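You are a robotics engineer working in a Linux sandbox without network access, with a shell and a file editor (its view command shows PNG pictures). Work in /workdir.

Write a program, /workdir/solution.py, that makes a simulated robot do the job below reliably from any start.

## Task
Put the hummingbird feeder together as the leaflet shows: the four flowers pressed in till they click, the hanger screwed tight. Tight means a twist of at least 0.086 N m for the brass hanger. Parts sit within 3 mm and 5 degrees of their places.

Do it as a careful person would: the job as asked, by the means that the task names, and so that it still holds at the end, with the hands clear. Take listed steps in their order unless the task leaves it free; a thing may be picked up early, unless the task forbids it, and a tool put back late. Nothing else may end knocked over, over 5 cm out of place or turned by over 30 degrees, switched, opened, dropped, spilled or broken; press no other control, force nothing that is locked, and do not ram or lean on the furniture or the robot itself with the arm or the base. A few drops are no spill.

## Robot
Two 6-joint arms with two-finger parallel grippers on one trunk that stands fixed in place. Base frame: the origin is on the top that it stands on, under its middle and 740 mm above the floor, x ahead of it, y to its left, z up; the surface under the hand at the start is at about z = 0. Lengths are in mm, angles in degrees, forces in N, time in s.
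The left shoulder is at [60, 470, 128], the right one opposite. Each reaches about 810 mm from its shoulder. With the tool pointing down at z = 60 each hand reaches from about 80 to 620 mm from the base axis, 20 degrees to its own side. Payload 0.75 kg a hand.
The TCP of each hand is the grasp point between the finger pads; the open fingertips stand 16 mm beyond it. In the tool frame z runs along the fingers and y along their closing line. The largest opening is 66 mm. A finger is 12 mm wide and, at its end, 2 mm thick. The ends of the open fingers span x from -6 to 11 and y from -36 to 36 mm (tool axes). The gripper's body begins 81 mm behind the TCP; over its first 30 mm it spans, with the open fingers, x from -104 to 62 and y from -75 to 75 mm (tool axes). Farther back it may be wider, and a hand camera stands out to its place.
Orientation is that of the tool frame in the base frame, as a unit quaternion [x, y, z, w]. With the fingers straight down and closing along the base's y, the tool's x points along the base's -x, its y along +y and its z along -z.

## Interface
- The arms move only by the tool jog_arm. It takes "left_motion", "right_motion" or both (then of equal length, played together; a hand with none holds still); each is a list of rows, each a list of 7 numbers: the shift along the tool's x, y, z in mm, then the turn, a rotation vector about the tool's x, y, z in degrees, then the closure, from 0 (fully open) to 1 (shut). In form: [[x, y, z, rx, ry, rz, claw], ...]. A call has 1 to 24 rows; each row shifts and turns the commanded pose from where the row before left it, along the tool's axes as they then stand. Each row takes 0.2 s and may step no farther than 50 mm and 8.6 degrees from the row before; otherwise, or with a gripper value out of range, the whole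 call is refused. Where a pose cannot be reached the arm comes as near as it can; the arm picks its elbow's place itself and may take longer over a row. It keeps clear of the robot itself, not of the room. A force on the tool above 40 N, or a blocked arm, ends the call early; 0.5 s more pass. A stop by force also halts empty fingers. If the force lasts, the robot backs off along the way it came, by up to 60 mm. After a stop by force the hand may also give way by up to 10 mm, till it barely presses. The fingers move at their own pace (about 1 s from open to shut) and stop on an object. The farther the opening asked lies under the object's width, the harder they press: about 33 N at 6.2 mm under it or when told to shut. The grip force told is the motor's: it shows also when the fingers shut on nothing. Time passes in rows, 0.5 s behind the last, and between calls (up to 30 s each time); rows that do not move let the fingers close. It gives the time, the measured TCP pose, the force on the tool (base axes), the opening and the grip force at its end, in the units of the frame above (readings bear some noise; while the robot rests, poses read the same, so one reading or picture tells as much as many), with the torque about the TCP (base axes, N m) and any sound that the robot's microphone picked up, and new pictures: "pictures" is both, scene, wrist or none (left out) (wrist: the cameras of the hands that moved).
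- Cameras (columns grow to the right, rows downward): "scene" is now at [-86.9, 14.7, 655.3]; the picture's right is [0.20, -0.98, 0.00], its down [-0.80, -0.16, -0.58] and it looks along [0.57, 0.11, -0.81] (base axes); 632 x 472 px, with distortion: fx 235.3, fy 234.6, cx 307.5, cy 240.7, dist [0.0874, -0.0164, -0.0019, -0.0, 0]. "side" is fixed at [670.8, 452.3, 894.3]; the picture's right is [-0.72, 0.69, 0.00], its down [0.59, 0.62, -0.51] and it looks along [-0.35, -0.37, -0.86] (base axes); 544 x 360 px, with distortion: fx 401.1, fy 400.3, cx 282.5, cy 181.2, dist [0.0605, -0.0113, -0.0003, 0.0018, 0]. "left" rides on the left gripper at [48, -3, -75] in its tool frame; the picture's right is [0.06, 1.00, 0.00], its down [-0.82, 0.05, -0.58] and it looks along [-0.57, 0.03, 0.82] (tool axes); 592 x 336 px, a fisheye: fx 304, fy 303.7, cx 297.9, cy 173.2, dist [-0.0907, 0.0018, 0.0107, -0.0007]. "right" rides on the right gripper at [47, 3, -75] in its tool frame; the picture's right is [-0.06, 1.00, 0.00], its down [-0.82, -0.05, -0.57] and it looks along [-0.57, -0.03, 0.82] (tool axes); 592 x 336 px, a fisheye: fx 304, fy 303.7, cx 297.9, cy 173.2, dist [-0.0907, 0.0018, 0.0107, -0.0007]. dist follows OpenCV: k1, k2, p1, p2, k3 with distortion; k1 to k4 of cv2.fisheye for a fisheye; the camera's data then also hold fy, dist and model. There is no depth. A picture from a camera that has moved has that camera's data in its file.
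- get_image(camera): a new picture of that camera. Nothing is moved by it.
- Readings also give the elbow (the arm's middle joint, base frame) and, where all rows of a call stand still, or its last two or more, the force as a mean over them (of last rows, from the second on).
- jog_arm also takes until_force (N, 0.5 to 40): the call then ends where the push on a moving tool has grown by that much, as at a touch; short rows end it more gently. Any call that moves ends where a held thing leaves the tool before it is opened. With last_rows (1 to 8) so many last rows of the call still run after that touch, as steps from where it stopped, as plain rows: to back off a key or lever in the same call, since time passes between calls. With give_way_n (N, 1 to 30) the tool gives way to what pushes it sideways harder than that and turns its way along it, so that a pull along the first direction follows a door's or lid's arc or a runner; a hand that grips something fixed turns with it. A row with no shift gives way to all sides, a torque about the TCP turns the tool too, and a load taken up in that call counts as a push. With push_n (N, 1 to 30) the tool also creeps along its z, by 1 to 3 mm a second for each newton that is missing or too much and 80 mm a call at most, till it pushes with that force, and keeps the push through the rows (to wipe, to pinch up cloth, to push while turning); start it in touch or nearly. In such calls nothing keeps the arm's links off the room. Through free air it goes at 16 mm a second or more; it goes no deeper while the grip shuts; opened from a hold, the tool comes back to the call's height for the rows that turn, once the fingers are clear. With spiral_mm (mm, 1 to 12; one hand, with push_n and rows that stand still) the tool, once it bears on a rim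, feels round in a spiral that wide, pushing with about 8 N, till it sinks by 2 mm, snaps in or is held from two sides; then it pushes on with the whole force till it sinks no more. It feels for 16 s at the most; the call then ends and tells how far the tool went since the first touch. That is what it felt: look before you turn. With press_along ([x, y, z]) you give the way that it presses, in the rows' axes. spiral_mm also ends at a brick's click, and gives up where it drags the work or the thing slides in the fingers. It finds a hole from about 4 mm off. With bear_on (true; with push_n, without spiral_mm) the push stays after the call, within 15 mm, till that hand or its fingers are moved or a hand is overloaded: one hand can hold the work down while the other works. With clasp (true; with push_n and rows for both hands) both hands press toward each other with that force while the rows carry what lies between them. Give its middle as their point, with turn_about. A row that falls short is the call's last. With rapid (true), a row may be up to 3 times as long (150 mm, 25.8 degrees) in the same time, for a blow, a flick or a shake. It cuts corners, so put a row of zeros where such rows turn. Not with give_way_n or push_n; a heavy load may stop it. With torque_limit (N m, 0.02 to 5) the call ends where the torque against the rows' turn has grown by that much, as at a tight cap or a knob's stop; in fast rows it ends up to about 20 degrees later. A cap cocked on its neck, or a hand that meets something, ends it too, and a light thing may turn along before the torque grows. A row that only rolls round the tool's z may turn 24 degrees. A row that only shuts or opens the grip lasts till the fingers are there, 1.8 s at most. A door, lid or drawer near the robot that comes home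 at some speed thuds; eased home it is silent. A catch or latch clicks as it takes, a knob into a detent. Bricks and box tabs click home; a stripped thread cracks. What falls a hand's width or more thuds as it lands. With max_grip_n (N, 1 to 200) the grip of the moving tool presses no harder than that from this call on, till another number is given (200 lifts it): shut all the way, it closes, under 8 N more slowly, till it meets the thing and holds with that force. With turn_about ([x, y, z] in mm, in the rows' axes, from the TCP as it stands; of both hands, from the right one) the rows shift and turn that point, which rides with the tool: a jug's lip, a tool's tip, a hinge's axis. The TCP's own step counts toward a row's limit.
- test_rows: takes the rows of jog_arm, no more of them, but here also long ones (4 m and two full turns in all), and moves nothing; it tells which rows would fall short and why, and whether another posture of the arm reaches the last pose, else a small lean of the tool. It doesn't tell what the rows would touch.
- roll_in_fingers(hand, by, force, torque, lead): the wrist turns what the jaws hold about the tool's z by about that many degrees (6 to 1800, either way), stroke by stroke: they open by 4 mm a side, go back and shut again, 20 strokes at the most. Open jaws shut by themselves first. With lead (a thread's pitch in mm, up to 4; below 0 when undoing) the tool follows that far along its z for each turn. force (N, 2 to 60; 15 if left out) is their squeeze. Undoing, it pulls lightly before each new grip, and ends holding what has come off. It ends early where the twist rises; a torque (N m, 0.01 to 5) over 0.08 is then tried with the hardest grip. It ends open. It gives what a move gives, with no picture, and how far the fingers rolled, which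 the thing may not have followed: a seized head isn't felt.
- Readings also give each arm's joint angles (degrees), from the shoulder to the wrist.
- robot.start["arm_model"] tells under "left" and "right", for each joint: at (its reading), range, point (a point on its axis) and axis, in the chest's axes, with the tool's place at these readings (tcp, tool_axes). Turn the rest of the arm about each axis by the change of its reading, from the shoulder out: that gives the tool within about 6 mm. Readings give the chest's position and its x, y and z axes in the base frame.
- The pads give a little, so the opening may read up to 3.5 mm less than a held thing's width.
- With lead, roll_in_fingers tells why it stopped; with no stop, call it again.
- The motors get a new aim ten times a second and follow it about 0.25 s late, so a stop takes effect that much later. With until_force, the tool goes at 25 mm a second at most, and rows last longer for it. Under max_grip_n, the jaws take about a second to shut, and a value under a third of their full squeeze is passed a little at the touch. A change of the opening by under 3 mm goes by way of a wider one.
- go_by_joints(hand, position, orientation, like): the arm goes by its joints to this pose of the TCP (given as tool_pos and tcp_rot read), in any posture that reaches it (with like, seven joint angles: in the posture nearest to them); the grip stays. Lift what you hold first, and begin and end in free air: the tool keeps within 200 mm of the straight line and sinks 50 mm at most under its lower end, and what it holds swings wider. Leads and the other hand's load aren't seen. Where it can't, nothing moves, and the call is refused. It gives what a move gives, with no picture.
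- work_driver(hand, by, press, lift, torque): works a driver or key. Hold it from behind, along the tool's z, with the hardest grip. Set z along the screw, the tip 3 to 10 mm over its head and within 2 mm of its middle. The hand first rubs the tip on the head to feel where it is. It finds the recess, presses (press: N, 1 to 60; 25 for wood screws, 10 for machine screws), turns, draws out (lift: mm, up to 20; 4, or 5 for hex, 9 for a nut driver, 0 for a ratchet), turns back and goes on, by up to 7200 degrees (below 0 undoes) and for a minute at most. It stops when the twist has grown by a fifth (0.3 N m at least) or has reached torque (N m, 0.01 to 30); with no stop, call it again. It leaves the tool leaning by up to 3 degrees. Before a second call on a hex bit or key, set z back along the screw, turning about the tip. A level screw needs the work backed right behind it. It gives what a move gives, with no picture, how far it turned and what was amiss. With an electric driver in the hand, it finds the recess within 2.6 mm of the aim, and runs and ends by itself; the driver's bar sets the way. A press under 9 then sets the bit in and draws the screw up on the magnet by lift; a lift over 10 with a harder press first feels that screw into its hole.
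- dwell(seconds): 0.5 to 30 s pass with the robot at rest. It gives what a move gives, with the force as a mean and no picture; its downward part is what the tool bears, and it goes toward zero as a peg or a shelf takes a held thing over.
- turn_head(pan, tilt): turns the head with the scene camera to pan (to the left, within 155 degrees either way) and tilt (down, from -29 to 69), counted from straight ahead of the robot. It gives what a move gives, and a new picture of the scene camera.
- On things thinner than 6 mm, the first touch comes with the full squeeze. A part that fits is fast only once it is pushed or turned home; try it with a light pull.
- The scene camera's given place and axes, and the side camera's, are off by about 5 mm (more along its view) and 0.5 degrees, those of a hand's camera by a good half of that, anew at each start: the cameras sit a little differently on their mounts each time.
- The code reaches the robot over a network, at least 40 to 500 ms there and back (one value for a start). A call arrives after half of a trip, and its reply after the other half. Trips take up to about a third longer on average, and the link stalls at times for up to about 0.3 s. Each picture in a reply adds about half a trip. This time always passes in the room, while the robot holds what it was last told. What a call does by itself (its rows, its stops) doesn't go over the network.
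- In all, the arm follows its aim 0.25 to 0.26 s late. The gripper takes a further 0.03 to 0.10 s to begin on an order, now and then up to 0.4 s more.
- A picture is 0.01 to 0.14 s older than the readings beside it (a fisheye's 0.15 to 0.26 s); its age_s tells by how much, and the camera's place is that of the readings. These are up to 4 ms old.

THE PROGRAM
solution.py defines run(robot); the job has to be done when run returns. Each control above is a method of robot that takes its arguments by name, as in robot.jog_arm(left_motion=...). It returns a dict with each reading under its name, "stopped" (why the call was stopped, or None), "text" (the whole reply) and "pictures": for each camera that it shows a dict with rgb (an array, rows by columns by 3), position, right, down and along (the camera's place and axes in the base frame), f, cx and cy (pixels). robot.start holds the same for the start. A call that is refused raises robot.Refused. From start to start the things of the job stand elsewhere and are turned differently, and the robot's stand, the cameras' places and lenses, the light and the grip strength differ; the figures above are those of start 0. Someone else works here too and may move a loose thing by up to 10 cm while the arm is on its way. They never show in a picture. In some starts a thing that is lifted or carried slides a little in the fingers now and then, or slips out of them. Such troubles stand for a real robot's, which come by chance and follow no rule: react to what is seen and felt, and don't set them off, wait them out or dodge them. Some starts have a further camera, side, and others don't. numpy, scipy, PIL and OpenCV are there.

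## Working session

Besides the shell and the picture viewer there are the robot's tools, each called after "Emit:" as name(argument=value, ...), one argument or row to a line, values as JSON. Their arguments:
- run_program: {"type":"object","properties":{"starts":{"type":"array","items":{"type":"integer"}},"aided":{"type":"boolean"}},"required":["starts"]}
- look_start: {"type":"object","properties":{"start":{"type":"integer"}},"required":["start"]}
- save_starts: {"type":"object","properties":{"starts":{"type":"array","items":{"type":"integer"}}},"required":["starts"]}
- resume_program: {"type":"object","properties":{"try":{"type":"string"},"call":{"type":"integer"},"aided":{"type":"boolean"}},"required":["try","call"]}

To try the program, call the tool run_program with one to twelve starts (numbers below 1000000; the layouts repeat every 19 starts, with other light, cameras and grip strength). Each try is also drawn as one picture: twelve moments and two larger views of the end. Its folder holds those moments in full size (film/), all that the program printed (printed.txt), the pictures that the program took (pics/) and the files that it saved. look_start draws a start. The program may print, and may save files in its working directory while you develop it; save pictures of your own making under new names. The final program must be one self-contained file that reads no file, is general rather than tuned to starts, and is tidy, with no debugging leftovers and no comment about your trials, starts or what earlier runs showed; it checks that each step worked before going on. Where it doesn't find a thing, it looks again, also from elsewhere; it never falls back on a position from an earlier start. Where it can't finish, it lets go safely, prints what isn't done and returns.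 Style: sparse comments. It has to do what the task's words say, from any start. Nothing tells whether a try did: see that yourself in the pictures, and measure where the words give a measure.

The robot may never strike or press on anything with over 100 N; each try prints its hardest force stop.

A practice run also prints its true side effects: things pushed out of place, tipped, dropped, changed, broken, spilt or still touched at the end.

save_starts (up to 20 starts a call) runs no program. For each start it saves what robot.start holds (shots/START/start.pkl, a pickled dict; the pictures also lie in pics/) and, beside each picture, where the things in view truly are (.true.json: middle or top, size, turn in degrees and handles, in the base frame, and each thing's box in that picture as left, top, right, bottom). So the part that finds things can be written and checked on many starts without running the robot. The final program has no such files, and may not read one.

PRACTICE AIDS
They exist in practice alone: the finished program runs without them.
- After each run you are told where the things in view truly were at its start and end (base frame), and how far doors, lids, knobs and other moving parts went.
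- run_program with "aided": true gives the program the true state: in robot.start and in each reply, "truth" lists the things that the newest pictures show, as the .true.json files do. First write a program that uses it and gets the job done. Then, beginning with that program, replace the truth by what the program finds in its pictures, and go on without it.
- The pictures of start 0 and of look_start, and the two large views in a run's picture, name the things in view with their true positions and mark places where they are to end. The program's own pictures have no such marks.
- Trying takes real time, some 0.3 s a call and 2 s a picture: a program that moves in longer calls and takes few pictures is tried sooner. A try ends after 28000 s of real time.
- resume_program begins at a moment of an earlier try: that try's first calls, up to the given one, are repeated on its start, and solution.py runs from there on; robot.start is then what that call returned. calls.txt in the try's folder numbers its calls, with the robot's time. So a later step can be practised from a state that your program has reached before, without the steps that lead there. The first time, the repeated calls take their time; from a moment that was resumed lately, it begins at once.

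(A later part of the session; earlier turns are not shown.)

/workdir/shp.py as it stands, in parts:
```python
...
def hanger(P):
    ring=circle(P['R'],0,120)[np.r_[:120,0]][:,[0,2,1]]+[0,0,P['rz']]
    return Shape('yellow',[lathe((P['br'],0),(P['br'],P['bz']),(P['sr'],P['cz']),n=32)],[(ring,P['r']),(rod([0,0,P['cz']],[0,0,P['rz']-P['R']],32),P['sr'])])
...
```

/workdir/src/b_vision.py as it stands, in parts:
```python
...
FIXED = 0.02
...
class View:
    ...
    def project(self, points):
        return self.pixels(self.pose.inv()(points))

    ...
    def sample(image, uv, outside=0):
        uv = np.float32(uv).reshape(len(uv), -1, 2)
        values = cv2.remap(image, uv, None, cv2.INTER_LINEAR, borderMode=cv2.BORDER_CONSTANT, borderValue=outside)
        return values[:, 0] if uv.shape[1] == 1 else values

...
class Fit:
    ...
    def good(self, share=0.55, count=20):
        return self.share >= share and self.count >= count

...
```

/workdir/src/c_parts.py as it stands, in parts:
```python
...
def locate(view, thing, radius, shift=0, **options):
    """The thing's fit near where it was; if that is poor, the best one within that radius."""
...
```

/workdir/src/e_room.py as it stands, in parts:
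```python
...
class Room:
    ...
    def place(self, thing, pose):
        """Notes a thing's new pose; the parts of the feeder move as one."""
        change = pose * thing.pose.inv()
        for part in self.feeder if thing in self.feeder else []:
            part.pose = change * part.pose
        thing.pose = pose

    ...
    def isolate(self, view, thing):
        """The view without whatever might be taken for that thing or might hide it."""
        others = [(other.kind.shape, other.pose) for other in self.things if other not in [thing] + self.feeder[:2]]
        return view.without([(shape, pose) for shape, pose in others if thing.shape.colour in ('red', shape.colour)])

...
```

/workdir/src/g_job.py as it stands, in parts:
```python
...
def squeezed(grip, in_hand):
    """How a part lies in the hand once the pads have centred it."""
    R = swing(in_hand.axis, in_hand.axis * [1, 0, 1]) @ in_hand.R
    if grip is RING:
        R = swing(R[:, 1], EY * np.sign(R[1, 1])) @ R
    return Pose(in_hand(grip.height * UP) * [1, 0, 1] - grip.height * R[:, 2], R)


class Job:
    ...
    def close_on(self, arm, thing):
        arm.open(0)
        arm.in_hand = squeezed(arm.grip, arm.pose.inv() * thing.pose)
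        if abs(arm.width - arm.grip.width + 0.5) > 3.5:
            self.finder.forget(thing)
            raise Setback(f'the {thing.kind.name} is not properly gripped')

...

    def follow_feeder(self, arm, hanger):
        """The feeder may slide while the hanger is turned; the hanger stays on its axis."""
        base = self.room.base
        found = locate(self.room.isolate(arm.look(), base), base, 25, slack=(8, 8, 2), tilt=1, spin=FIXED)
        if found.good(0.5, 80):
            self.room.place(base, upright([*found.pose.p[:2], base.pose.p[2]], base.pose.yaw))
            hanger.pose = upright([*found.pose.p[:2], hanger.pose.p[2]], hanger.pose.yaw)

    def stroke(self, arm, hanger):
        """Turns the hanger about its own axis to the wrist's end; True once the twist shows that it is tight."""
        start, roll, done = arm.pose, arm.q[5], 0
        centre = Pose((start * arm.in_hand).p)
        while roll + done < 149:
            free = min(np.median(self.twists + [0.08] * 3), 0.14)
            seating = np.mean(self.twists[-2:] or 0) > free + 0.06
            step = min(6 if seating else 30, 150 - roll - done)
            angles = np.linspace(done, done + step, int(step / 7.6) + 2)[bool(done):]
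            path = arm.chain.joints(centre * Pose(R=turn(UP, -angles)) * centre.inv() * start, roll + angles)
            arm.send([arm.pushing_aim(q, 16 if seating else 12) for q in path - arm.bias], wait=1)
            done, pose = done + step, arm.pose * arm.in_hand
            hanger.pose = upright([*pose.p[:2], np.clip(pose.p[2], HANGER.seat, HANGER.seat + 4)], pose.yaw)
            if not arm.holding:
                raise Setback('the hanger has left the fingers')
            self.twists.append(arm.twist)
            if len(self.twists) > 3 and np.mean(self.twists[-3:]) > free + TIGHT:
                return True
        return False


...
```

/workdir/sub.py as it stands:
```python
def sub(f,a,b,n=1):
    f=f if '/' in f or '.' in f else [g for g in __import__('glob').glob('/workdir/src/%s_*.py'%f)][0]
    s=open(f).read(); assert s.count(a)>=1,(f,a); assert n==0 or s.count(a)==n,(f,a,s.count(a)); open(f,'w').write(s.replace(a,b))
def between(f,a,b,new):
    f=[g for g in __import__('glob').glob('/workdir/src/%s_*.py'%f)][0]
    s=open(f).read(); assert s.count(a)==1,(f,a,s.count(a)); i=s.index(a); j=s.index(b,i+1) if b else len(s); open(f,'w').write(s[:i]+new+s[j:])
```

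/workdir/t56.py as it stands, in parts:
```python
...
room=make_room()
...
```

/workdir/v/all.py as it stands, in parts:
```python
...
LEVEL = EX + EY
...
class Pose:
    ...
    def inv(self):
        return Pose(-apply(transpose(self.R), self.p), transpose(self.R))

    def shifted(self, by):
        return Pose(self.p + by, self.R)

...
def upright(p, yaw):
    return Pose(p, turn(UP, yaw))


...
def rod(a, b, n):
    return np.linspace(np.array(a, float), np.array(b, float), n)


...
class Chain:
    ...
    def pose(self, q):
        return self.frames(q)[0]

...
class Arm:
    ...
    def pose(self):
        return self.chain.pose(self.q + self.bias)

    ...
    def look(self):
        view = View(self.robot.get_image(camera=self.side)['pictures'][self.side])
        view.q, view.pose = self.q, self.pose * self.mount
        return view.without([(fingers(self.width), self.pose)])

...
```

```bash
cd /workdir && cat src/c_parts.py src/f_plan.py
```

```text
# ---------------------------------------------------------------- parts

@dataclass(eq=False)
class Grip:
    """A way to pinch a part on its axis, with the closing line square to that axis."""
    height: float       # on the part's axis
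    pinch: tuple        # where that point lies in the tool frame
    width: float
    opening: float
    leans: tuple        # least and greatest angle between the tool and the part's axis
    cost: float = 0
    yaw: float = None   # of the hand against the part, where the part is not round there


@dataclass(eq=False)
class Kind:
    name: str
    shape: Shape
    outline: list       # (radius, height) of discs that wrap it
    footprint: tuple    # radii between which it shows its colour from above
    marks: tuple        # heights at which it shows most of that colour
    period: float       # it looks the same when turned by this
    grips: list
    tilts: tuple = (0,)     # at which it can rest; it is only ever laid down at the first two
    count: int = 1
    mouth: float = 0    # its height above the table where it first meets the feeder
    seat: float = 0     # and where it ends
    max_lean: float = 40

    def __post_init__(self):
        self.radius = max(radius for radius, _ in self.outline)
        self.holds = [(grip, lean) for grip in self.grips for lean in range(grip.leans[0], grip.leans[1] + 1, 5)]

    def resting(self, point, tilt, yaw, spin=90):
        """Its pose with its middle over that point of a surface."""
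        R = turn(UP, yaw) @ turn(EY, tilt) @ turn(UP, spin)
        return Pose(point - R @ self.shape.middle * LEVEL - min((self.shape.points @ R[2]).min(), 0) * UP, R)


@dataclass(eq=False)
class Thing:
    kind: Kind
    pose: Pose
    place: int = None   # its number in the calibration
    riding: bool = False    # it lies on the feeder, and its pose is known against that

    def __post_init__(self):
        self.shape = self.kind.shape


PLATE_TOP, BOARD_TOP = 12.5, 16.0
BOARD_HALF = np.array([105.0, 65.0])
PORTS = circle(47.9, 0, 4)
PERCH = circle(91.9, 13, 300)
SPOKE = rod([76, 0, 13], [88, 0, 13], 8)
PETAL = np.vstack([Pose([7.54, 0, 23.3], turn(EY, -5.3))(lathe((1, -0.67), (1, 0.67), n=32) * [7.22, 7.35, 1]),
                   circle(10.2, 18.2, 20)[[-2, -1, 0, 1, 2]], [[0, 0, 18.2], [0, 0, 22.25]]])
BOARD = Shape('wood', [lattice([-1, 1], [-1, 1], [0, 1]) * [*BOARD_HALF, BOARD_TOP]])

BASIN = Kind('basin',
             Shape('red', drum=(75, 32), inset=Shape('yellow', [lathe((2.55, 49), (2.55, 77.8), n=16)]),
                   tubes=[(PERCH, 2.4)] + [(SPOKE @ turn(UP, 60 * k), 3.03) for k in range(6)]),
             outline=[(70, 0), (95, 15), (75, 31), (5, 78)], footprint=(86, 98), marks=(12,), period=60,
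             grips=[Grip(63, (3, 0, 8), 5.5, 30, (-15, 30))])
COVER = Kind('cover',
             Shape('red', [lathe((73.4, 0), (74.8, 10.6), (72.4, PLATE_TOP), n=120), lathe((16.7, 11), (16.7, 28.7))],
                   rims=[(0, 0, 28.7, 3.65, -1)] + [(x, y, PLATE_TOP, 5.5, -1) for x, y, _ in PORTS]),
             outline=[(75, 0), (75, PLATE_TOP), (17, 28)], footprint=(0, 70), marks=(12,), period=90,
             grips=[Grip(22, (3, 0, 9), 33, 56, (-15, 15))], mouth=68, seat=19.6)
FLOWER = Kind('flower',
              Shape('yellow', [lathe((2.6, 0), (4.44, 2.36), (4.73, 9.1), n=24), lathe((10.1, 9.1), (10.05, 19), n=32)]
                    + [PETAL @ turn(UP, 72 * k) for k in range(5)], rims=[(0, 0, 20.4, 2.7, -1)]),
              outline=[(5, 0), (10, 9), (15, 19), (15, 24)], footprint=(0, 11), marks=(16,), period=72,
              grips=[Grip(21.5, (3, 0, 10), 27, 46, (-90, 90)), Grip(21.5, (3.5, 0, 12.5), 27, 46, (-10, 10), cost=8),
                     Grip(12.5, (3.5, 0, 12.5), 20, 36, (105, 255))],
              tilts=(0, 74, 51, 180), count=4, mouth=32, seat=23)
CUP = Kind('ant guard cup',
           Shape('green', [lathe((20, 0), (23.8, 22))],
                 rims=[(0, 0, 22, 20.5, -1), (0, 0, 22, 7.5, 1), (0, 0, 22, 3.45, -1)]),
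           outline=[(21, 0), (24, 22)], footprint=(0, 20), marks=(14,), period=20,
           grips=[Grip(15, (3, 0, 9), 45, 66, (-180, 175))], tilts=(0, 80, 180), mouth=77.5, seat=48.3)
RING = Grip(66, (0, 0, -4), 4.7, 36, (-30, 30), yaw=0)
HANGER = Kind('hanger',
              Shape('yellow', [lathe((9.1, 0), (9.1, 20.9), (2.14, 25.2), n=32)],
                    [(circle(14.9, 0, 120)[:, [0, 2, 1]] + 66.1 * UP, 2.43),
                     (rod([0, 0, 25.2], [0, 0, 51.2], 32), 2.14)],
                    top=[lathe((9.4, 20.9), (2.14, 25.2), n=32)]),
              outline=[(9, 0), (9, 25), (5, 42), (17, 66), (12, 83)], footprint=(0, 8), marks=(12, 66), period=180,
              grips=[RING, Grip(35, (3.5, 0, 12), 4.3, 30, (-135, -45), yaw=90),
                     Grip(34, (3.5, 0, 12), 4.3, 30, (55, 135), yaw=90),
                     Grip(11, (3.5, 0, 11), 18, 32, (-125, -55), cost=8),
                     Grip(11, (3.5, 0, 11), 18, 32, (55, 125), cost=8)],
              tilts=(0, 96), mouth=77.5, seat=70.3, max_lean=0)
HANGER_CORE = np.vstack([HANGER.shape.tubes[0][0][::8], rod(27 * UP, 49 * UP, 6), lathe((5.5, 4), (5.5, 17), n=6)])
FINGERTIPS = Grip(23, (3.7, 0, 16), 0, 10, (0, 0))
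STEPS = (COVER, FLOWER, CUP, HANGER)
COVER_ON_BASIN = Shape('red', COVER.shape.hulls, [(PERCH - COVER.seat * UP, 2.4)], COVER.shape.rims, (75, PLATE_TOP),
                       Shape('yellow', [BASIN.shape.inset.points - COVER.seat * UP]))


def turned_right(view, kind, found):
    """The fit of the basin or the cover, turned onto its spokes or ports if they show clearly somewhere else."""
    if kind is BASIN:
        spokes = np.vstack([circle(r, 14, 6) for r in (79, 82, 85, 87)])
        red, other = np.vstack([spokes, spokes]), np.vstack([spokes @ turn(UP, 5), spokes @ turn(UP, -5)])
    elif kind is COVER:
        red, other = ((PORTS[:, None] + circle(r, PLATE_TOP, 12)).reshape(-1, 3) for r in (7.5, 3.5))
    else:
        return found
    spins = np.arange(-kind.period / 2, kind.period / 2, 1.5)
    red, other = (view.project((found.pose * Pose(R=turn(UP, spins)))(points)) for points in (red, other))
    step = np.clip(view.sample(view.channel('red'), red) - view.sample(view.channel('red'), other), -0.1, 0.1)
    clarity = (step * view.shows(red) * view.shows(other)).sum(axis=1)
    if clarity.max() < 0.5 + 1.3 * clarity[abs(spins) < 2].max():
        return found
    return fit(view, found.shape, found.pose * upright([0, 0, 0], spins[np.argmax(clarity)]), reach=6, spin=3)


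def locate(view, thing, radius, shift=0, **options):
    """The thing's fit near where it was; if that is poor, the best one within that radius."""
    guess = thing.pose.shifted(shift)
    found = fit(view, thing.shape, guess, **options)
    if found.good(0.8):
        return found
    spins = range(0, 180, 15) if thing.kind is HANGER and guess.tilt < 20 else [0]
    guesses = [guess * upright([0, 0, 0], spin) for spin in spins]
    return max(found, search(view, thing.shape, guesses, radius, **options), key=Fit.merit)


def guesses_toward(view, kind, point, tilt, support, any_spin):
    """Poses of that tilt in which the part, at about that height, would show its colour toward the point."""
    eye, spins = view.pose.p, np.arange(0, kind.period, 22.5)
    if tilt % 180:
        turns = zip(*combinations(np.arange(0, 360, 22.5), spins[::2] if kind is FLOWER or any_spin else 90))
    else:
        turns = ((0, spin) for spin in spins)
    return [pose.shifted(eye + (point - eye) * (mark[2] - eye[2]) / (point[2] - eye[2]) - mark)
            for pose in (kind.resting(support * UP, tilt, yaw, spin) for yaw, spin in turns)
            for mark in pose(np.outer(kind.marks, UP))]


def recognise(view, kinds, point, room, fallen):
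    """The (kind, fit) that best explains the colour seen toward that point, if any does.

    What has fallen may lean on other things in any way."""
    best, best_score = None, 0.25
    for kind in kinds:
        big = kind.radius > 50
        trials = [(tilt, support, False) for tilt in kind.tilts for support in room.supports(point, 45)]
        if fallen and kind is not BASIN and room.touches(Pose(point), balls(-10 * UP, kind.radius + 40)):
            trials += [(tilt, 15, True) for tilt in range(0, 50 if big else 181, 20)]
        for tilt, support, leaning in trials:
            guesses = guesses_toward(view, kind, point, tilt, support, leaning)
            found = search(view, kind.shape, guesses, 30 if big else 12, keep=10 if tilt % 180 else 3, yaw=12,
                           tilt=12 if leaning else 8 if big else 2, slack=(15, 15, 15 if big or leaning else 2))
            score = found.share * (1 if kind is BASIN else view.overlap(kind.shape, found.pose)) - 0.1 * leaning
            if leaning:
                lowest = found.pose(kind.shape.points)[:, 2].min()
                rests = room.touches(found.pose, balls(kind.shape.points, 12)) and lowest > -8
            else:
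                rests = support in room.supports(found.pose(kind.shape.middle), 3)
            if found.good(0.6, 30) and score > best_score and rests:
                best, best_score = (kind, turned_right(view, kind, found)), score
    return best


def triangulate(evidence, spots, core, random):
    """The pose that lays the core's points best on the (view, image) pairs, found from the likeliest spots, and its score."""
    def support(points, blur):
        return np.mean([view.sample(cv2.GaussianBlur(image, (0, 0), blur), view.project(points)).reshape(len(points), -1)
                        for view, image in evidence], axis=(0, 2))

    middle, n = core.mean(axis=0), 30000
    spots = spots[np.argsort(-support(spots, 2))[:150]]
    R = Rotation.from_quat(random.normal(size=(n, 4))).as_matrix()
    poses = Pose(random.choice(spots, n) - apply(R, random.choice(core - middle, n)), R)
    for keep, spread in zip(np.geomspace(1500, 20, 40).astype(int), np.geomspace(6, 0.4, 40)):
        scores = support(poses(core - middle), 1 + spread / 3).reshape(-1, 10)
        leaders = (np.argmax(scores, axis=1) + 10 * np.arange(len(scores)))[np.argsort(-scores.max(axis=1))[:keep]]
        steps = random.normal(size=(keep, 10, 6)) * np.outer(np.linspace(0, spread, 10), [1] * 3 + [0.05] * 3)
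        poses = poses[np.repeat(leaders, 10)].moved(steps.reshape(-1, 6))
    return poses[0] * Pose(-middle), scores.max()


# ---------------------------------------------------------------- planning

REGRASP = 16


def hand_on(grip, pose, R):
    """The hand, turned by R, that has the part at this pose in that grip."""
    return Pose(pose(grip.height * UP) - R @ np.array(grip.pinch, float), R)


def stance(pose):
    return 0 if pose.tilt < 10 else 180 if pose.tilt > 170 else pose.tilt


class Planner:
    """Chooses the arm, the hold and, where no hold suits both ends, a place on the table to regrasp at."""

    def __init__(self, room):
        self.room = room
        self.daring = 0
        self.random = np.random.default_rng(0)

    def opening(self, grip):
        return grip.opening - (grip.opening - grip.width) * self.daring / 35

    def ways(self, thing, pose, placing=False, back=60):
        """By arm and hold: the cost of the easiest hand that has the thing at this pose, and that hand."""
        kind, tilt = thing.kind, stance(pose)
        if tilt % 180:
            # As a last resort the hand may be rolled about a lying part's axis.
            sides, rolls = combinations([1, -1], 0 if placing else np.arange(-20, 21, 5))
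            yaws, tilts = heading(pose.axis) + 90 + 90 * sides, tilt * sides
        else:
            yaws, tilts, rolls = pose.yaw + np.arange(0, 360, 15), np.full(24, tilt), np.zeros(24)
        leans = wrap(np.array([[lean] for _, lean in kind.holds]) + tilts)
        R = turn(pose.axis, rolls) @ hand_turn(yaws, leans)
        hands = Pose([hand_on(grip, pose, turns).p for (grip, _), turns in zip(kind.holds, R)], R)
        chains = [arm.chain for arm in self.room.arms]
        costs = np.array([(chain.strain(hands) + chain.strain(hands.backed(back))) / 2 for chain in chains])
        costs += np.where(abs(leans) < 60, (leans / 14) ** 2 + 20 * np.sqrt(abs(rolls)), np.inf)
        costs += self.daring * self.random.random(costs.shape)
        for grip in kind.grips:
            rows = np.array([[other is grip] for other, _ in kind.holds])
            if grip.yaw is not None and not placing and (grip is RING or not tilt):
                costs[:, rows & (abs(wrap(angle(R[..., 1], pose.R[:, 1]) - grip.yaw, 180)) > 14)] = np.inf
            rows = rows & np.isfinite(costs).any(axis=0)
            if rows.any():
                gaps = self.room.gaps(hands[rows], hand_balls(self.opening(grip), grip.width), thing)
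                costs[:, rows] += np.where((gaps[:, 0] > -1.5) & (gaps[:, 1:].min(axis=1) > -self.daring / 3),
                                           12 * np.exp(-excess(gaps[:, 1:]) / 5).sum(axis=1) + grip.cost, np.inf)
        return costs.min(axis=2), hands[np.arange(len(leans)), costs.argmin(axis=2)]

    def can_take(self, thing):
        return np.isfinite(self.ways(thing, thing.pose)[0].min())

    def free_spots(self, thing):
        """A few well spread places with room for the thing and a leaning hand."""
        spots = lattice(range(190, 480, 20), range(-340, 341, 20), 0)
        gaps = self.room.gaps(Pose(spots), balls(-100 * UP, thing.kind.radius), thing)[:, 1:].min(axis=1)
        score = np.where(gaps > 25, np.minimum(gaps, 110) - 0.1 * norm(spots - thing.pose.p), -np.inf)
        for _ in range(5):
            if np.isfinite(score.max()):
                spot = spots[np.argmax(score)]
                score[norm(spots - spot) < 130] = -np.inf
                yield spot

    def stages(self, thing):
        """Poses to let go of it in, each with the costs of putting it there and of taking it up again."""
        kind = thing.kind
        for spot in self.free_spots(thing):
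            for tilt in kind.tilts[:2]:
                for yaw in range(0, 360, 30) if tilt else [0]:
                    again = self.ways(thing, kind.resting(spot, tilt, yaw), placing=True)[0]
                    # A part that rests on its side also settles there when let go a little beyond level.
                    for release in (tilt, 100) if 0 < tilt < 90 else [tilt]:
                        pose = kind.resting(spot, release, yaw)
                        yield (pose, *self.ways(thing, pose, placing=True), again + 20 * (kind is FLOWER and not tilt))

    def plan(self, thing, seats, start, regrasp=False):
        """Given the costs at the start: the arm, the hold, the next pose, its hand, and whether that is a seat."""
        kind = thing.kind
        too_steep = np.where([abs(lean) > kind.max_lean for _, lean in kind.holds], np.inf, 0)
        targets = []
        for seat in seats:
            costs, hands = self.ways(thing, seat, placing=True, back=kind.mouth - kind.seat + 35)
            targets.append((seat, costs + too_steep, hands))
        onward = np.array([costs for _, costs, _ in targets])
        if regrasp or (start + onward).min() > REGRASP:
            stages = list(self.stages(thing))
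            targets += [stage[:3] for stage in stages]
            direct = onward
            put, take = (np.reshape([stage[k] for stage in stages], (-1, *start.shape)) for k in (1, 3))
            for _ in range(3):
                rest = REGRASP + (take + onward.min(axis=0)).min(axis=(1, 2), initial=np.inf)
                onward = np.concatenate([direct, put + rest[:, None, None]])
            onward[:len(seats)] += 1000 * regrasp
        total = start + onward
        if np.isinf(total.min()):
            raise Setback(f'no way to handle the {kind.name}')
        target, arm, hold = np.unravel_index(np.argmin(total), total.shape)
        return arm, hold, targets[target][0], targets[target][2][arm, hold], target < len(seats)

    def basin_spot(self, basin):
        """The free place for the basin that both arms reach best, and how far it and the present one fall short."""
        spots = np.vstack([lattice(range(140, 480, 10), range(-250, 251, 10), 0), basin.pose.p * LEVEL])
        gaps = self.room.gaps(Pose(spots), balls(-200 * UP, BASIN.radius), basin)[:, 1:].min(axis=1)
        left, right = (norm((spots - arm.chain.shoulder) * LEVEL) for arm in self.room.arms)
        lack = excess(right, 505) + 0.7 * excess(left, 525) + 2 * excess(215, norm(spots)) + 100 * (gaps < -5)
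        best = np.argmin(np.where(gaps > 12, lack + 0.3 * excess(35, gaps) + 0.05 * (left + right), np.inf))
        return spots[best], lack[best], lack[-1]
```

```bash
cd /workdir && cat t56.py; echo ------; cat t58.py; echo ------; cat exp/resume.py; echo -----; cat exp/logger.py; echo ----; cat build.sh mk.sh; ls runs | tail -5; ls runs/024_start3103; cat runs/024_start3103/printed.txt
```

```text
from t55 import *
import os
room=make_room()
NS=(338,342,344,346,405,407,463,465,467,469,475,478,484,487,489,491,501,509,512,514,516,528,530,535,537,592)
if not os.path.exists('v/cams.pkl'): pickle.dump({n:get(n,room)[0].pose.__dict__ for n in NS},open('v/cams.pkl','wb'))
CAMS=pickle.load(open('v/cams.pkl','rb'))
def view_of(n):
    f=glob.glob(D+'%d_*.png'%n)[0]; p=json.load(open(f[:-3]+'json')); p['rgb']=cv2.imread(f)[...,::-1]; v=View(p)
    h=f.split('_')[-1][:-4]; a=Arm.__new__(Arm); a.side=h; a.chain=Chain(st['arm_model'][h],np.array(st['chest position'])); a.read(st)
    mount=a.chain.pose(a.q).inv()*View(st['pictures'][h]).pose
    v=v.without([(fingers(66 if n not in (465,467,469,478,487,489,491,512,514,516) else 29),v.pose*mount.inv())]); v.pose=Pose(**CAMS[n]); v.n=n
    return v
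def crop(v,E,n):
    c=v.project(np.array([223,16,45.])); s=200/180; M=np.array([[s,0,100-s*c[0]],[0,s,100-s*c[1]]])
    im=cv2.cvtColor(cv2.warpAffine(np.uint8(np.clip(E,0,1)*255),M,(200,200)),cv2.COLOR_GRAY2BGR); cv2.putText(im,str(n),(3,14),0,.5,(0,0,255),1); return im
if __name__=='__main__':
    ims=[]
    for k in range(3):
      for n in (338,342,405,501,528,535,537):
        v=view_of(n); r,g,b=np.moveaxis(v.rgb/v.light,-1,0)
        E=[v.channel('yellow')/.15,np.minimum(g-.35*r-.45*b,.5*(r-b))/.12,np.minimum(np.minimum(g-.4*r-.2*b,r-.8*g-.1*b),r-b)/.12][k]
        ims.append(crop(v,E,n))
    mont(ims,7,'v/s.png',1)
------
from t56 import *
F=pickle.load(open('v/fallen.pkl','rb')); pl=Planner(room)
HANGER.grips+=[Grip(11,(3.5,0,11),18.2,30,(-135,-45)),Grip(11.1,(3.5,0,11),18.2,30,(45,135))]; HANGER.__post_init__()
for ns in ((338,405,346,463),(509,512),(528,530,535,537,592)):
  for dar in (0,6,15):
    pl.daring=dar; t=Thing(HANGER,Pose(**F[ns])); room.loose=[t]; c,h=pl.ways(t,t.pose); o=[]
    for k in range(2):
        for g in HANGER.grips:
            r=[i for i,(gg,l) in enumerate(HANGER.holds) if gg is g]; i=r[np.argmin(c[k,r])]
            if np.isfinite(c[k,i]): o.append('%s g%.1f lean%d cost%.0f'%('LR'[k],g.height,HANGER.holds[i][1],c[k,i]))
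    print(ns[0],'daring',dar,o)
------


class Resumed:
    def __init__(s, robot, model, chest):
        s.robot, s.Refused = robot, robot.Refused
        s.start = dict(robot.start, arm_model=model)
        s.start.setdefault('chest position', chest)
        s.start['pictures'] = {h: robot.get_image(camera=h)['pictures'][h] for h in ('left', 'right')}
    def __getattr__(s, n): return getattr(s.robot, n)
-----


import pickle, time, traceback
CLOCK_LIMIT = 1100


class Logged:
    def __init__(s, robot, out=None):
        s.robot, s.start, s.Refused, s.log, s.pics, s.arms, s.last = robot, robot.start, robot.Refused, [], [], [], robot.start
        s.out, s.depth, s.seen, s.keep = out or open('notes.txt', 'w'), 0, [], out is None

    def __getattr__(s, name):
        def call(**k):
            if s.last.get('clock', 0) > CLOCK_LIMIT: raise TimeoutError('clock')
            r = getattr(s.robot, name)(**k)
            if 'left_tool_pos' in r:
                s.last = {a: b for a, b in r.items() if a not in ('pictures', 'text')}
                s.log.append(dict(call=name, args=k, r=s.last, aim={a.side: a.aim.copy() for a in s.arms}, play={a.side: a.play.copy() for a in s.arms}, trim={a.side: a.trim.copy() for a in s.arms}))
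                extra = [l for l in r['text'].split('\n') if l and not l.startswith(('left_', 'right_', 'clock', 'chest', 'head pan', 'left joints allow', 'right joints allow', 'truth'))]
                if extra and name != 'turn_head': s.say('>>', ' | '.join(extra)[:400])
            else:
                s.log.append(dict(call=name, args=k))
            for h, p in (r.get('pictures') or {}).items():
                pic = {a: b for a, b in p.items() if a != 'rgb'}
                pic['jpg'] = cv2.imencode('.jpg', p['rgb'][..., ::-1], [cv2.IMWRITE_JPEG_QUALITY, 96, cv2.IMWRITE_JPEG_SAMPLING_FACTOR, 0x111111])[1]
                p['n'] = len(s.pics)
                s.pics.append(dict(h=h, pic=pic, truth=r.get('truth'), r=s.last, n=len(s.log), bias={a.side: a.bias.copy() for a in s.arms}, mount={a.side: a.mount.__dict__ for a in s.arms}, fits=[]))
            if r.get('truth'): s.seen = r['truth']
            return r
        return call

    def say(s, *a):
        with np.printoptions(precision=1, suppress=True, linewidth=200):
            print('[%d %.0fs p%d]' % (len(s.log), s.last.get('clock', 0), len(s.pics) - 1) + ' ' * s.depth, *[text(x) for x in a], file=s.out, flush=True)

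    def save(s, name='log.pkl'):
        pickle.dump(dict(log=s.log, pics=s.pics, start={a: b for a, b in s.start.items() if a != 'pictures'}), open(name, 'wb'))


def text(x):
    if isinstance(x, (float, np.floating)): return '%.2f' % x
    if isinstance(x, Arm): return x.side
    if isinstance(x, Kind): return x.name
    if isinstance(x, Thing): return x.kind.name.split()[-1] + text(x.pose)
    if isinstance(x, Pose): return '<%d poses>' % len(x) if x.p.ndim > 1 else '<%.1f %.1f %.1f y%.0f t%.1f>' % (*x.p, x.yaw, x.tilt)
    if isinstance(x, Fit): return 'fit%s %.2f/%d' % (text(x.pose), x.share, x.count)
    if isinstance(x, Grip): return 'grip%.0f' % x.height
    if isinstance(x, View): return 'p%s' % x.n
    if isinstance(x, (list, tuple)): return '(' + ' '.join(text(y) for y in x) + ')'
    if isinstance(x, np.ndarray) and x.size > 8: return '..'
    return str(x)


LOG = [None]


def trace(owner, name, before=True, after=None):
    orig = owner[name] if isinstance(owner, dict) else getattr(owner, name)
    skip = 0 if isinstance(owner, dict) else 1 - (owner is Arm)
    def wrapper(*a, **k):
        L = LOG[0]
        if before: L.say(name, *a[skip:])
        L.depth += 1
        try:
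            r = orig(*a, **k)
        except Setback as e:
            if not hasattr(e, 'told'): e.told = L.say('SETBACK', str(e))
            raise
        finally:
            L.depth -= 1
        if after: L.say(name, '->', *after(r, *a))
        return r
    if isinstance(owner, dict): owner[name] = wrapper
    else: setattr(owner, name, wrapper)


def note_fit(view, kind, found):
    if view.n is not None: LOG[0].pics[view.n]['fits'].append((kind.name.split()[-1] if found.shape is not COVER_ON_BASIN else 'feeder', found.pose.__dict__, view.pose.__dict__, found.share, found.count))
    return view, kind, found


def true(thing):
    near = [t for t in LOG[0].seen if thing.kind.name.split()[-1] == t['name'].split()[-1]]
    if not near: return ''
    t = min(near, key=lambda t: norm(np.array(t['centre']) - thing.pose(thing.kind.shape.middle)))
    return 'true', np.array(t['centre']), t['yaw'], t['tilt'], t['foot_top_z'], 'err', thing.pose(thing.kind.shape.middle) - t['centre']


_view_init = View.__init__
def view_init(s, picture):
    _view_init(s, picture); s.n = picture.get('n')
View.__init__ = view_init
for _n in 'advance reach_for close_on lift set_down let_go recover put_aside lower_and_let_go mount enter line_up accept make_fast screw stroke'.split():
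    if hasattr(Job, _n): trace(Job, _n)
_attempt = Job.attempt
def attempt(s, action, *a):
    def wrapped(*a):
        try: action(*a)
        except (ValueError, cv2.error):
            LOG[0].say('SETBACK BUG', traceback.format_exc()); raise
    return _attempt(s, wrapped, *a)
Job.attempt = attempt
trace(Job, 'follow_feeder', False, lambda r, s, arm, hanger: (hanger, true(hanger)))
trace(Job, 'check_hold', False, lambda r, s, arm, view: (*note_fit(view, arm.held.kind, r), 'in hand', arm.in_hand, 'w', arm.width))
trace(Job, 'measure', False, lambda r, s, arm, thing: (thing, s.room.base, 'rel', s.room.base.pose.inv() * thing.pose, true(thing), true(s.room.base)))
trace(Planner, 'plan', False, lambda r, s, thing, *a: (r[0], thing.kind.holds[r[1]], *r[2:]))
trace(Planner, 'basin_spot', False, lambda r, *a: r)
for _n in 'survey inspect forget calibrate'.split(): trace(Finder, _n)
trace(Finder, 'register', False, lambda r, s, thing, sights: (thing, true(thing), *([a.bias for a in s.room.arms] if thing.kind in (BASIN, COVER) else [])))
trace(Calibration, 'solve', False, lambda r, s: (r,))
trace(Room, 'find_board', False, lambda r, s, view: ('board', s.board))
trace(Room, 'travel', False, lambda r, s, arm, goal: (arm, goal, 'err', goal.error_to(arm.pose) * [1, 1, 1, 57.3, 57.3, 57.3], arm.q))
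trace(Arm, 'line', False, lambda r, s, goal, *a: (s, goal, 'err', goal.error_to(s.pose) * [1, 1, 1, 57.3, 57.3, 57.3], 'F', np.array(LOG[0].last[s.side + '_wrist_force'])))
trace(Arm, 'nudge', False, lambda r, s, point, shift: (s, shift, s.pose(s.in_hand.p) - point - shift))
trace(Arm, 'dip', False, lambda r, s, point, depth: (s, depth, s.pose(s.in_hand.p) - point, 'F', np.array(LOG[0].last[s.side + '_wrist_force'])))
trace(Arm, 'press', False, lambda r, s, force: (s, force, s.pose, 'F', np.array(LOG[0].last[s.side + '_wrist_force']), s.clicks))
trace(Arm, 'open', False, lambda r, s, width: (s, width, s.width))
trace(Arm, 'find_fingers', False, lambda r, s: (s, s.mount.p - s.told_mount.p))
trace(globals(), 'locate', False, lambda r, view, thing, *a: note_fit(view, thing.kind, r))
trace(globals(), 'recognise', False, lambda r, view, kinds, point, *a: (point, note_fit(view, *r) if r else None))
_send = Arm.send
def send(s, aims, wait=2):
    _send(s, aims, wait)
    if s.grip is HANGER.grips[0] and not s.held and s.opening == 0 and len(aims): LOG[0].say('tw', s.q[5], s.twist, s.pose.p, 'F', np.array(LOG[0].last[s.side + '_wrist_force']), s.width)
Arm.send = send


def run(robot, out=None):
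    robot = LOG[0] = Logged(robot, out)
    job = Job(robot)
    robot.arms = job.arms
    try:
        job.run()
    except Exception:
        robot.say(traceback.format_exc())
        print(traceback.format_exc()[-200:])
    if out is None: robot.save()
    return job
----
#!/bin/bash
# usage: build.sh [extra files]
cat src/[a-z]_*.py "$@" > solution.py; python3 -m py_compile solution.py && wc -l solution.py
#!/bin/bash
# mk.sh slip shoves starts... : two mock processes, output in v/mock_a.txt, v/mock_b.txt
export OMP_NUM_THREADS=1 OPENBLAS_NUM_THREADS=1; s=$1; h=$2; shift 2; a=(); b=(); i=0
for n in "$@"; do if (( i++ % 2 )); then b+=($n); else a+=($n); fi; done
python3 -u mock.py $s $h ${a[@]} > v/mock_a.txt 2>&1 &
sleep 1; python3 -u mock.py $s $h ${b[@]} > v/mock_b.txt 2>&1; wait
024_start3100
024_start3101
024_start3102
024_start3103
024_start3104
calls.txt
film
film.png
pics
printed.txt
solution.py
The cover is in, seen 1.2 mm from its place.
The flower is in, seen 1.6 mm from its place.
Setback: the flower is not where it was
The flower is in, seen 1.4 mm from its place.
The flower is in, seen 0.7 mm from its place.
The flower is in, seen 1.4 mm from its place.
The ant guard cup is in, seen 0.6 mm from its place.
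Setback: the right arm stopped: stopped in row 14 (right hand): the held thing left the tool; the commanded pose is now the measured one
Setback: no hanger is within reach
Setback: no hanger is to be seen
Setback: no hanger is to be seen
Setback: the hanger is not where it was
Setback: the hanger is not where it was
Setback: the hanger has left the fingers
Setback: the left arm stopped: stopped in row 1 (left hand): the held thing left the tool; the commanded pose is now the measured one
Setback: no hanger is within reach
Setback: the left arm stopped: stopped in row 8 (left hand): the held thing left the tool; the commanded pose is now the measured one
Setback: no hanger is within reach
Setback: no hanger is to be seen
Setback: no hanger is to be seen
Not done: hanger
```

```bash
cd /workdir && cat > /tmp/e.py <<'EOF'
from sub import *
between('g', "    def follow_feeder(", "    def stroke(", '''    def follow_feeder(self, arm, hanger):
        """Finds the feeder anew; the hanger goes with it, on its axis once it is on the rod."""
        base = self.room.base
        found = locate(self.room.isolate(arm.look(), base), base, 25, slack=(8, 8, 2), tilt=1, spin=FIXED)
        if found.good(0.5, 80):
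            shift = (found.pose.p - base.pose.p) * LEVEL
            on_axis = upright([*found.pose.p[:2], hanger.pose.p[2]], hanger.pose.yaw)
            hanger.pose = hanger.pose.shifted(shift) if hanger.riding else on_axis
            self.room.place(base, base.pose.shifted(shift))

''')
sub('g', "        arm.in_hand = squeezed(arm.grip, arm.pose.inv() * thing.pose)\n", "        arm.in_hand, thing.riding = squeezed(arm.grip, arm.pose.inv() * thing.pose), False\n")
sub('c', '''    """The pose that lays the core's points best on the (view, image) pairs, found from the likeliest spots, and its score."""
    def support(points, blur):
        return np.mean([view.sample(cv2.GaussianBlur(image, (0, 0), blur), view.project(points)).reshape(len(points), -1)
                        for view, image in evidence], axis=(0, 2))
''', '''    """The pose near one of the spots that lays the core's points best on the (view, image) pairs, and its score."""
    def support(points, blur):
        values = [view.sample(cv2.GaussianBlur(image, (0, 0), blur), view.project(points)) for view, image in evidence]
        return np.reshape(values, (len(evidence), len(points), -1)).mean(axis=(0, 2))
''')
EOF
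PYTHONPATH=. python3 /tmp/e.py && cat t38.py dev.py && cat t55.py t57.py && cat src/b_vision.py | sed -n 1,140p
```

```text
import ast,re,collections
s=open('solution.py').read(); t=ast.parse(s)
loads=collections.Counter(n.id for n in ast.walk(t) if isinstance(n,ast.Name) and isinstance(n.ctx,ast.Load))+collections.Counter(n.attr for n in ast.walk(t) if isinstance(n,ast.Attribute) and isinstance(n.ctx,ast.Load))
for n in ast.walk(t):
    if isinstance(n,(ast.FunctionDef,ast.ClassDef)) and not loads[n.name] and not n.name.startswith('__'): print('unused def',n.name)
    if isinstance(n,ast.Attribute) and isinstance(n.ctx,ast.Store) and not loads[n.attr]: print('unused attr',n.attr,n.lineno)
    if isinstance(n,ast.AnnAssign) and not loads[n.target.id]: print('unused field',n.target.id)
    if isinstance(n,ast.FunctionDef):
        used={m.id for m in ast.walk(n) if isinstance(m,ast.Name) and isinstance(m.ctx,ast.Load)}
        for name in [a.arg for a in n.args.args]+[m.id for m in ast.walk(n) if isinstance(m,ast.Name) and isinstance(m.ctx,ast.Store)]:
            if name not in used and name not in('_','self'): print('unused local',n.name,name)
for n in t.body:
    if isinstance(n,ast.Assign):
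        for m in ast.walk(n.targets[0]):
            if isinstance(m,ast.Name) and not loads[m.id]: print('unused const',m.id)
print(collections.Counter(len(l)//10*10 for l in s.split('\n') if len(l)>110))
for i,l in enumerate(s.split('\n')):
    if len(l)>130: print(i+1,len(l),l.strip())
import glob,pickle,json,sys,time
exec(compile(''.join(open(f).read() for f in sorted(glob.glob('/workdir/src/[a-z]_*.py'))),'/workdir/v/all.py','exec'))
open('/workdir/v/all.py','w').write(''.join(open(f).read() for f in sorted(glob.glob('/workdir/src/[a-z]_*.py'))))
np.set_printoptions(precision=2,suppress=True,linewidth=200)
from lg import load,img,pic
from mont import mont
KINDS={k.name.split()[-1]:k for k in (BASIN,)+STEPS}
KINDS['feeder']=copy.copy(COVER); KINDS['feeder'].shape=COVER_ON_BASIN
def ev(a,b): return a.error_to(b)*[1,1,1,57.3,57.3,57.3]
def draw(v,shape,pose,size=300,box=None):
    X,D,off=(np.concatenate(x) for x in zip(*[match_edges(v,q,pose,2) for q in (shape,shape.inset) if q]))
    uv=v.project(pose(shape.points)); lo=np.maximum(uv.min(0)-8,0); hi=np.minimum(uv.max(0)+8,v.rgb.shape[1::-1]); c=(lo+hi)/2; w=max(20,(hi-lo).max())
    if box: c,w=np.array(box[:2]),box[2]
    s=size/w; M=np.array([[s,0,size/2-s*c[0]],[0,s,size/2-s*c[1]]])
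    im=cv2.warpAffine(np.uint8(255*(np.clip(v.rgb[...,::-1],0,255)/255)**.8),M,(size,size),flags=cv2.INTER_CUBIC)
    for p,o in zip(v.project(pose(X)),off):
        cv2.circle(im,tuple(np.int32((M@np.r_[p,1])*16)),14,(0,255,0) if abs(o)<1 else (255,0,255),-1,cv2.LINE_AA,4)
    return im
def read_pose(r,h): return Pose(r[h+'_tool_pos'],Rotation.from_quat(r[h+'_tcp_rot']).as_matrix())
def logged_view(L,n):
    """view with the pose from the readings, the hand's pose, fingers masked"""
    e=L['pics'][n]; h=e['h']; ch=L.setdefault('ch'+h,None) or Chain(L['start']['arm_model'][h],np.array(L['start']['chest position'])); L['ch'+h]=ch
    v=View(pic(e)); hand=ch.pose(ch.joints(read_pose(e['r'],h))+e['bias'][h]); v.pose=hand*Pose(**e['mount'][h])
    return v.without([(fingers(e['r'][h+'_grip_width']),hand)]),hand
def truth_of(e,name,near=None):
    t=[t for t in e['truth'] or [] if t['name'].endswith(name)]
    return min(t,key=lambda t:0 if near is None else norm(np.array(t['centre'])-near)) if t else None
# dev: the fallen hanger of 3103, offline
from dev import *
D='old/keep/024_start3103/pics/'
st=pickle.load(open('shots/6/start.pkl','rb'))
def make_room():
    arms=[]
    for h in ('left','right'):
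        a=Arm.__new__(Arm); a.side=h; a.chain=Chain(st['arm_model'][h],np.array(st['chest position'])); a.held=None; arms.append(a)
    room=Room(arms); room.board=upright([320,-330,0],-90)
    room.table=np.ones((len(XS),len(YS)),np.uint8); room.tall=np.float32(np.clip(540-XS[:,None]+0*YS,0,500))
    c=np.array([223,16.5,0]); room.feeder=[Thing(BASIN,upright(c,121)),Thing(COVER,upright(c+19.6*UP,91))]; room.feeder[1].shape=COVER_ON_BASIN
    for p,y in (([224,-31],136),([222,65],41),([271,17],106),([175,16],-7)): room.feeder.append(Thing(FLOWER,upright([*p,23],y)))
    room.feeder.append(Thing(CUP,upright(c+48.3*UP,0)))
    return room
def get(n,room):
    f=glob.glob(D+'%d_*.png'%n)[0]; p=json.load(open(f[:-3]+'json')); p['rgb']=cv2.imread(f)[...,::-1]; v=View(p)
    h=f.split('_')[-1][:-4]; a=Arm.__new__(Arm); a.side=h; a.chain=Chain(st['arm_model'][h],np.array(st['chest position'])); a.read(st)
    mount=a.chain.pose(a.q).inv()*View(st['pictures'][h]).pose
    w=66 if n not in (465,467,469,478,487,489,491,512,514,516) else 29
    v=v.without([(fingers(w),v.pose*mount.inv())]); v.side=h
    base=room.feeder[1]; r=search(v,COVER_ON_BASIN,[base.pose.shifted(z*UP) for z in (-15,0,15)],60,tilt=8,spin=FIXED)
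    def yellow(sp):
        P=r.pose*upright([0,0,0],sp)*base.pose.inv(); X=np.vstack([P(f.pose(circle(rr,23,12))) for f in room.feeder[2:6] for rr in (8,12)]); uv=v.project(X)
        return (v.sample(v.mask('yellow'),uv)*1.*v.shows(uv)).sum()
    sp=np.arange(-14,14.1,.5); y=ndimage.gaussian_filter1d([yellow(x) for x in sp],2); r.pose=r.pose*upright([0,0,0],sp[np.argmax(y)])
    v.pose=base.pose*r.pose.inv()*v.pose
    return v,r
if __name__=='__main__':
    room=make_room(); ims=[]
    for n in map(int,sys.argv[1:]):
        v,r=get(n,room)
        if not r.good(.5,60): print(n,'no feeder',round(r.share,2)); continue
        kinds=[HANGER]; rest=room.unexplained(v,kinds,3); t0=time.time()
        spots=[s for s in room.leads(rest,HANGER) if norm((s-[223,16,0])*LEVEL)<200]
        res=[recognise(rest,kinds,s,room,True) for s in spots[:4]]; f=next(filter(None,res),(0,None))[1]
        print(n,v.side,'cam',v.pose.p.round(),'leads',len(spots),'%.0fs'%(time.time()-t0),*(['mid',f.pose(HANGER.shape.middle).round(1),'tilt %.0f head %.0f share %.2f/%d ov %.2f'%(f.pose.tilt,heading(f.pose.axis),f.share,f.count,rest.overlap(HANGER.shape,f.pose))] if f else ['-']),flush=True)
        c=v.project(np.array([223,16,45.])); im=draw(rest,HANGER.shape,f.pose if f else Pose([0,0,-500]),260,(*c,200)); cv2.putText(im,str(n),(3,14),0,.5,(255,255,255),1); ims.append(im)
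    mont(ims,6,'v/s.png',1)
from t56 import *
CHANNELS['brass']=[(-0.35,1,-0.45),(0.5,0,-0.5)]
SKELETON=np.vstack([HANGER.shape.tubes[0][0][::8],HANGER.shape.tubes[1][0][2::5],lathe((5.5,4),(5.5,17),n=6)])-HANGER.shape.middle
def triangulate(views,room,random):
    maps=[]
    for view in views:
        brass=np.clip(view.channel('brass')/0.05,0,2)-1
        rest=room.unexplained(view,[HANGER],2).without([(BOARD,room.board)])
        cup=view.silhouette(CUP.shape,room.feeder[-1].pose)>0
        maps.append(np.float32(np.where(rest.hidden,0,np.where(cup,np.maximum(brass,-.2),brass))))
    n=20000
    poses=Pose(room.base.pose(random.uniform([-100,-100,-10],[100,100,70],(n,3))),Rotation.random(n,random).as_matrix())
    for keep,spread in zip(np.geomspace(800,20,40).astype(int),np.geomspace(8,0.4,40)):
        pts=poses(SKELETON)
        score=np.mean([view.sample(cv2.GaussianBlur(image,(0,0),1+.5*spread),view.project(pts)).mean(axis=1) for view,image in zip(views,maps)],axis=0)
        score-=((norm((pts-room.base.pose.p)*LEVEL)<72)&(pts[...,2]<30)|(pts[...,2]<-2)).mean(axis=1)
        leaders=np.argmax(score.reshape(-1,10),axis=1)+np.arange(0,len(score),10)
        leaders=leaders[np.argsort(-score[leaders])[:keep]]
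        steps=random.normal(size=(keep,10,6))*spread*[1,1,1,.05,.05,.05]*np.linspace(0,1,10)[:,None]
        poses=poses[np.repeat(leaders,10)].moved(steps.reshape(-1,6))
    return poses[0]*Pose(-HANGER.shape.middle),score.max()
if __name__=='__main__':
  out={}
  for ns in ((338,405,346,463),(342,407,346),(475,484,501,487),(509,512),(528,530,535,537,592),(528,537),(530,592),(528,537,592,530)):
    views=[view_of(n) for n in ns]
    for seed in range(3):
        t0=time.time(); P,s=triangulate(views,room,np.random.default_rng(seed)); out[ns]=P
        print(ns,'%.1fs'%(time.time()-t0),'mid',P(HANGER.shape.middle).round(1),'tilt %.0f head %.0f ring %.0f score %.2f'%(P.tilt,heading(P.axis),angle(P.R[:,1],UP),s),flush=True)
  pickle.dump({k:v.__dict__ for k,v in out.items()},open('v/fallen.pkl','wb'))


# ---------------------------------------------------------------- pictures

# Linear colour measures; the least of them falls off where a part of that colour ends.
CHANNELS = {'red': [(1, -1, 0)], 'green': [(-0.5, 1, -0.5)], 'yellow': [(-0.3, 1, -0.85), (0.45, 0, -0.45)],
            'brass': [(-0.35, 1, -0.45), (0.5, 0, -0.5)], 'wood': [(1, 0, -1)], 'dark': [(-0.2, -0.3, -0.5)]}
FIXED = 0.02


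def disc(size):
    return cv2.getStructuringElement(cv2.MORPH_ELLIPSE, (size, size))


def large_patches(mask, area):
    _, labels, stats, _ = cv2.connectedComponentsWithStats(np.uint8(mask))
    large = stats[:, cv2.CC_STAT_AREA] > area
    large[0] = False
    return np.uint8(large[labels])


class View:
    """A picture with its camera's pose, and a mask of the pixels that tell nothing."""

    def __init__(self, picture):
        self.rgb = picture['rgb'].astype(np.float32)
        self.f = np.array([picture['f'], picture.get('fy', picture['f'])])
        self.centre = np.array([picture['cx'], picture['cy']])
        self.dist = np.r_[picture.get('dist', []), np.zeros(5)][:5]
        self.fisheye = picture.get('model') == 'fisheye'
        axes = np.array([picture['right'], picture['down'], picture['along']]).T
        self.pose = Pose(picture['position'], exp(log(axes)))
        self.light = float(np.percentile(self.rgb.max(axis=2), 80))
        top, low = self.rgb.max(axis=2), self.rgb.min(axis=2)
        dark = np.uint8((top < 0.42 * self.light) & (top - low < 0.06 * self.light + 0.12 * top))
        self.robot = large_patches(cv2.morphologyEx(dark, cv2.MORPH_OPEN, disc(3)), 1500) * np.uint8(255)
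        self.hidden = np.zeros_like(self.robot)
        self.cache = {}

    def project(self, points):
        return self.pixels(self.pose.inv()(points))

    def pixels(self, rays):
        x, y, z = np.moveaxis(rays, -1, 0)
        k = self.dist
        if self.fisheye:
            r = np.hypot(x, y) + 1e-12
            t = np.minimum(np.arctan2(r, z), 1.6)
            s = t * np.polyval([k[3], k[2], k[1], k[0], 1], t * t) / r
            return np.stack([x * s, y * s], -1) * self.f + self.centre
        z = np.maximum(z, 1e-3)
        x, y = x / z, y / z
        r2 = np.minimum(x * x + y * y, 3)
        s = np.polyval([k[4], k[1], k[0], 1], r2)
        return np.stack([x * s + 2 * k[2] * x * y + k[3] * (r2 + 2 * x * x),
                         y * s + 2 * k[3] * x * y + k[2] * (r2 + 2 * y * y)], -1) * self.f + self.centre

    def channel(self, colour):
        if colour not in self.cache:
            self.cache[colour] = np.min([self.rgb @ np.float32(mix) for mix in CHANNELS[colour]], axis=0) / self.light
        return self.cache[colour]

    def mask(self, colour):
        """255 where the picture has that colour; brass counts as yellow."""
        if (colour, 'mask') not in self.cache:
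            r, g, b = np.moveaxis(np.log(cv2.GaussianBlur(self.rgb, (0, 0), 0.6) + 0.05 * self.light), -1, 0)
            if colour == 'red':
                thin = cv2.morphologyEx(r - g, cv2.MORPH_TOPHAT, disc(7))
                found = (r - g > 0.25 + 2 * np.maximum(g - b, (b - g) / 2)) | (thin > 0.13) & (r > g) & (g - b < 0.04)
            elif colour == 'green':
                found = (g - r > 0.15) & (g - b > 0.1)
            elif colour == 'yellow':
                found = (g - b > 0.2) & (g - b > 1.6 * (r - g) + 0.15) & (r - g > -0.12)
            else:
                found = (r - b > 0.2) & (r - g > 0.05) & (g - b > 0.05)
            self.cache[colour, 'mask'] = np.uint8(found) * np.uint8(255)
        return self.cache[colour, 'mask']

    def distances(self, colour):
        """Each pixel's distance from the nearest border of that colour."""
        if (colour, 'distance') not in self.cache:
            border = cv2.morphologyEx(self.mask(colour), cv2.MORPH_GRADIENT, np.ones((2, 2)))
            self.cache[colour, 'distance'] = cv2.distanceTransform(~border, cv2.DIST_L2, 3)
        return self.cache[colour, 'distance']

    @staticmethod
    def sample(image, uv, outside=0):
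        uv = np.float32(uv).reshape(len(uv), -1, 2)
        values = cv2.remap(image, uv, None, cv2.INTER_LINEAR, borderMode=cv2.BORDER_CONSTANT, borderValue=outside)
        return values[:, 0] if uv.shape[1] == 1 else values

    def shows(self, uv):
        return self.sample(self.hidden, uv, outside=255) == 0

    def silhouette(self, shape, pose, margin=0):
        mask = np.zeros_like(self.hidden)
        for hull in shape.solids:
            corners = cv2.convexHull(np.int32(np.clip(self.project(pose(hull)), -3000, 3000) * 8))
            cv2.fillConvexPoly(mask, corners, 255, shift=3)
        for line, radius in shape.tubes:
            line = pose(line)
            width = 2 * radius * self.f[0] / norm(line - self.pose.p).mean()
            corners = np.int32(np.clip(self.project(line), -3000, 3000) * 8)
            cv2.polylines(mask, [corners], False, 255, int(np.clip(width, 1, 99)), shift=3)
        return cv2.dilate(mask, disc(2 * margin + 1))

    def overlap(self, shape, pose):
        """How well the model's silhouette and the patch of its colour cover each other, from 0 to 1."""
        model = self.silhouette(shape, pose) & ~self.hidden & ~self.robot
        patch = self.mask(shape.colour) & self.silhouette(shape, pose, 8) & ~self.hidden
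        return np.count_nonzero(model & patch) / (np.count_nonzero(model | patch) + 1)

    def without(self, things, margin=2):
        """The same view with these (shape, pose) pairs masked out."""
        view = copy.copy(self)
        for shape, pose in things:
            view.hidden = view.hidden | self.silhouette(shape, pose, margin)
        return view

    def without_robot(self):
        view = copy.copy(self)
        view.hidden = self.hidden | cv2.dilate(self.robot, disc(5))
        return view


class Shape:
    """A part's model: convex pieces and tubes give its outline, rims are round edges within it.

    A drum (radius, height) hides the tubes behind it; an inset is a piece of another colour.
    Of a polished part only the top keeps its colour when seen from above."""

    def __init__(self, colour, hulls=(), tubes=(), rims=(), drum=None, inset=None, top=None):
        self.colour, self.hulls, self.tubes, self.rims = colour, list(hulls), list(tubes), list(rims)
        self.drum, self.inset, self.top = drum, inset, top
        self.solids = self.hulls + (inset.hulls if inset else [])
        if drum:
            self.solids.append(lathe((drum[0], 0), drum))
        self.points = np.vstack(self.solids + [line for line, _ in self.tubes])
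        self.middle = (self.points.min(axis=0) + self.points.max(axis=0)) / 2
        self.radius = norm(self.points[:, :2]).max()
```

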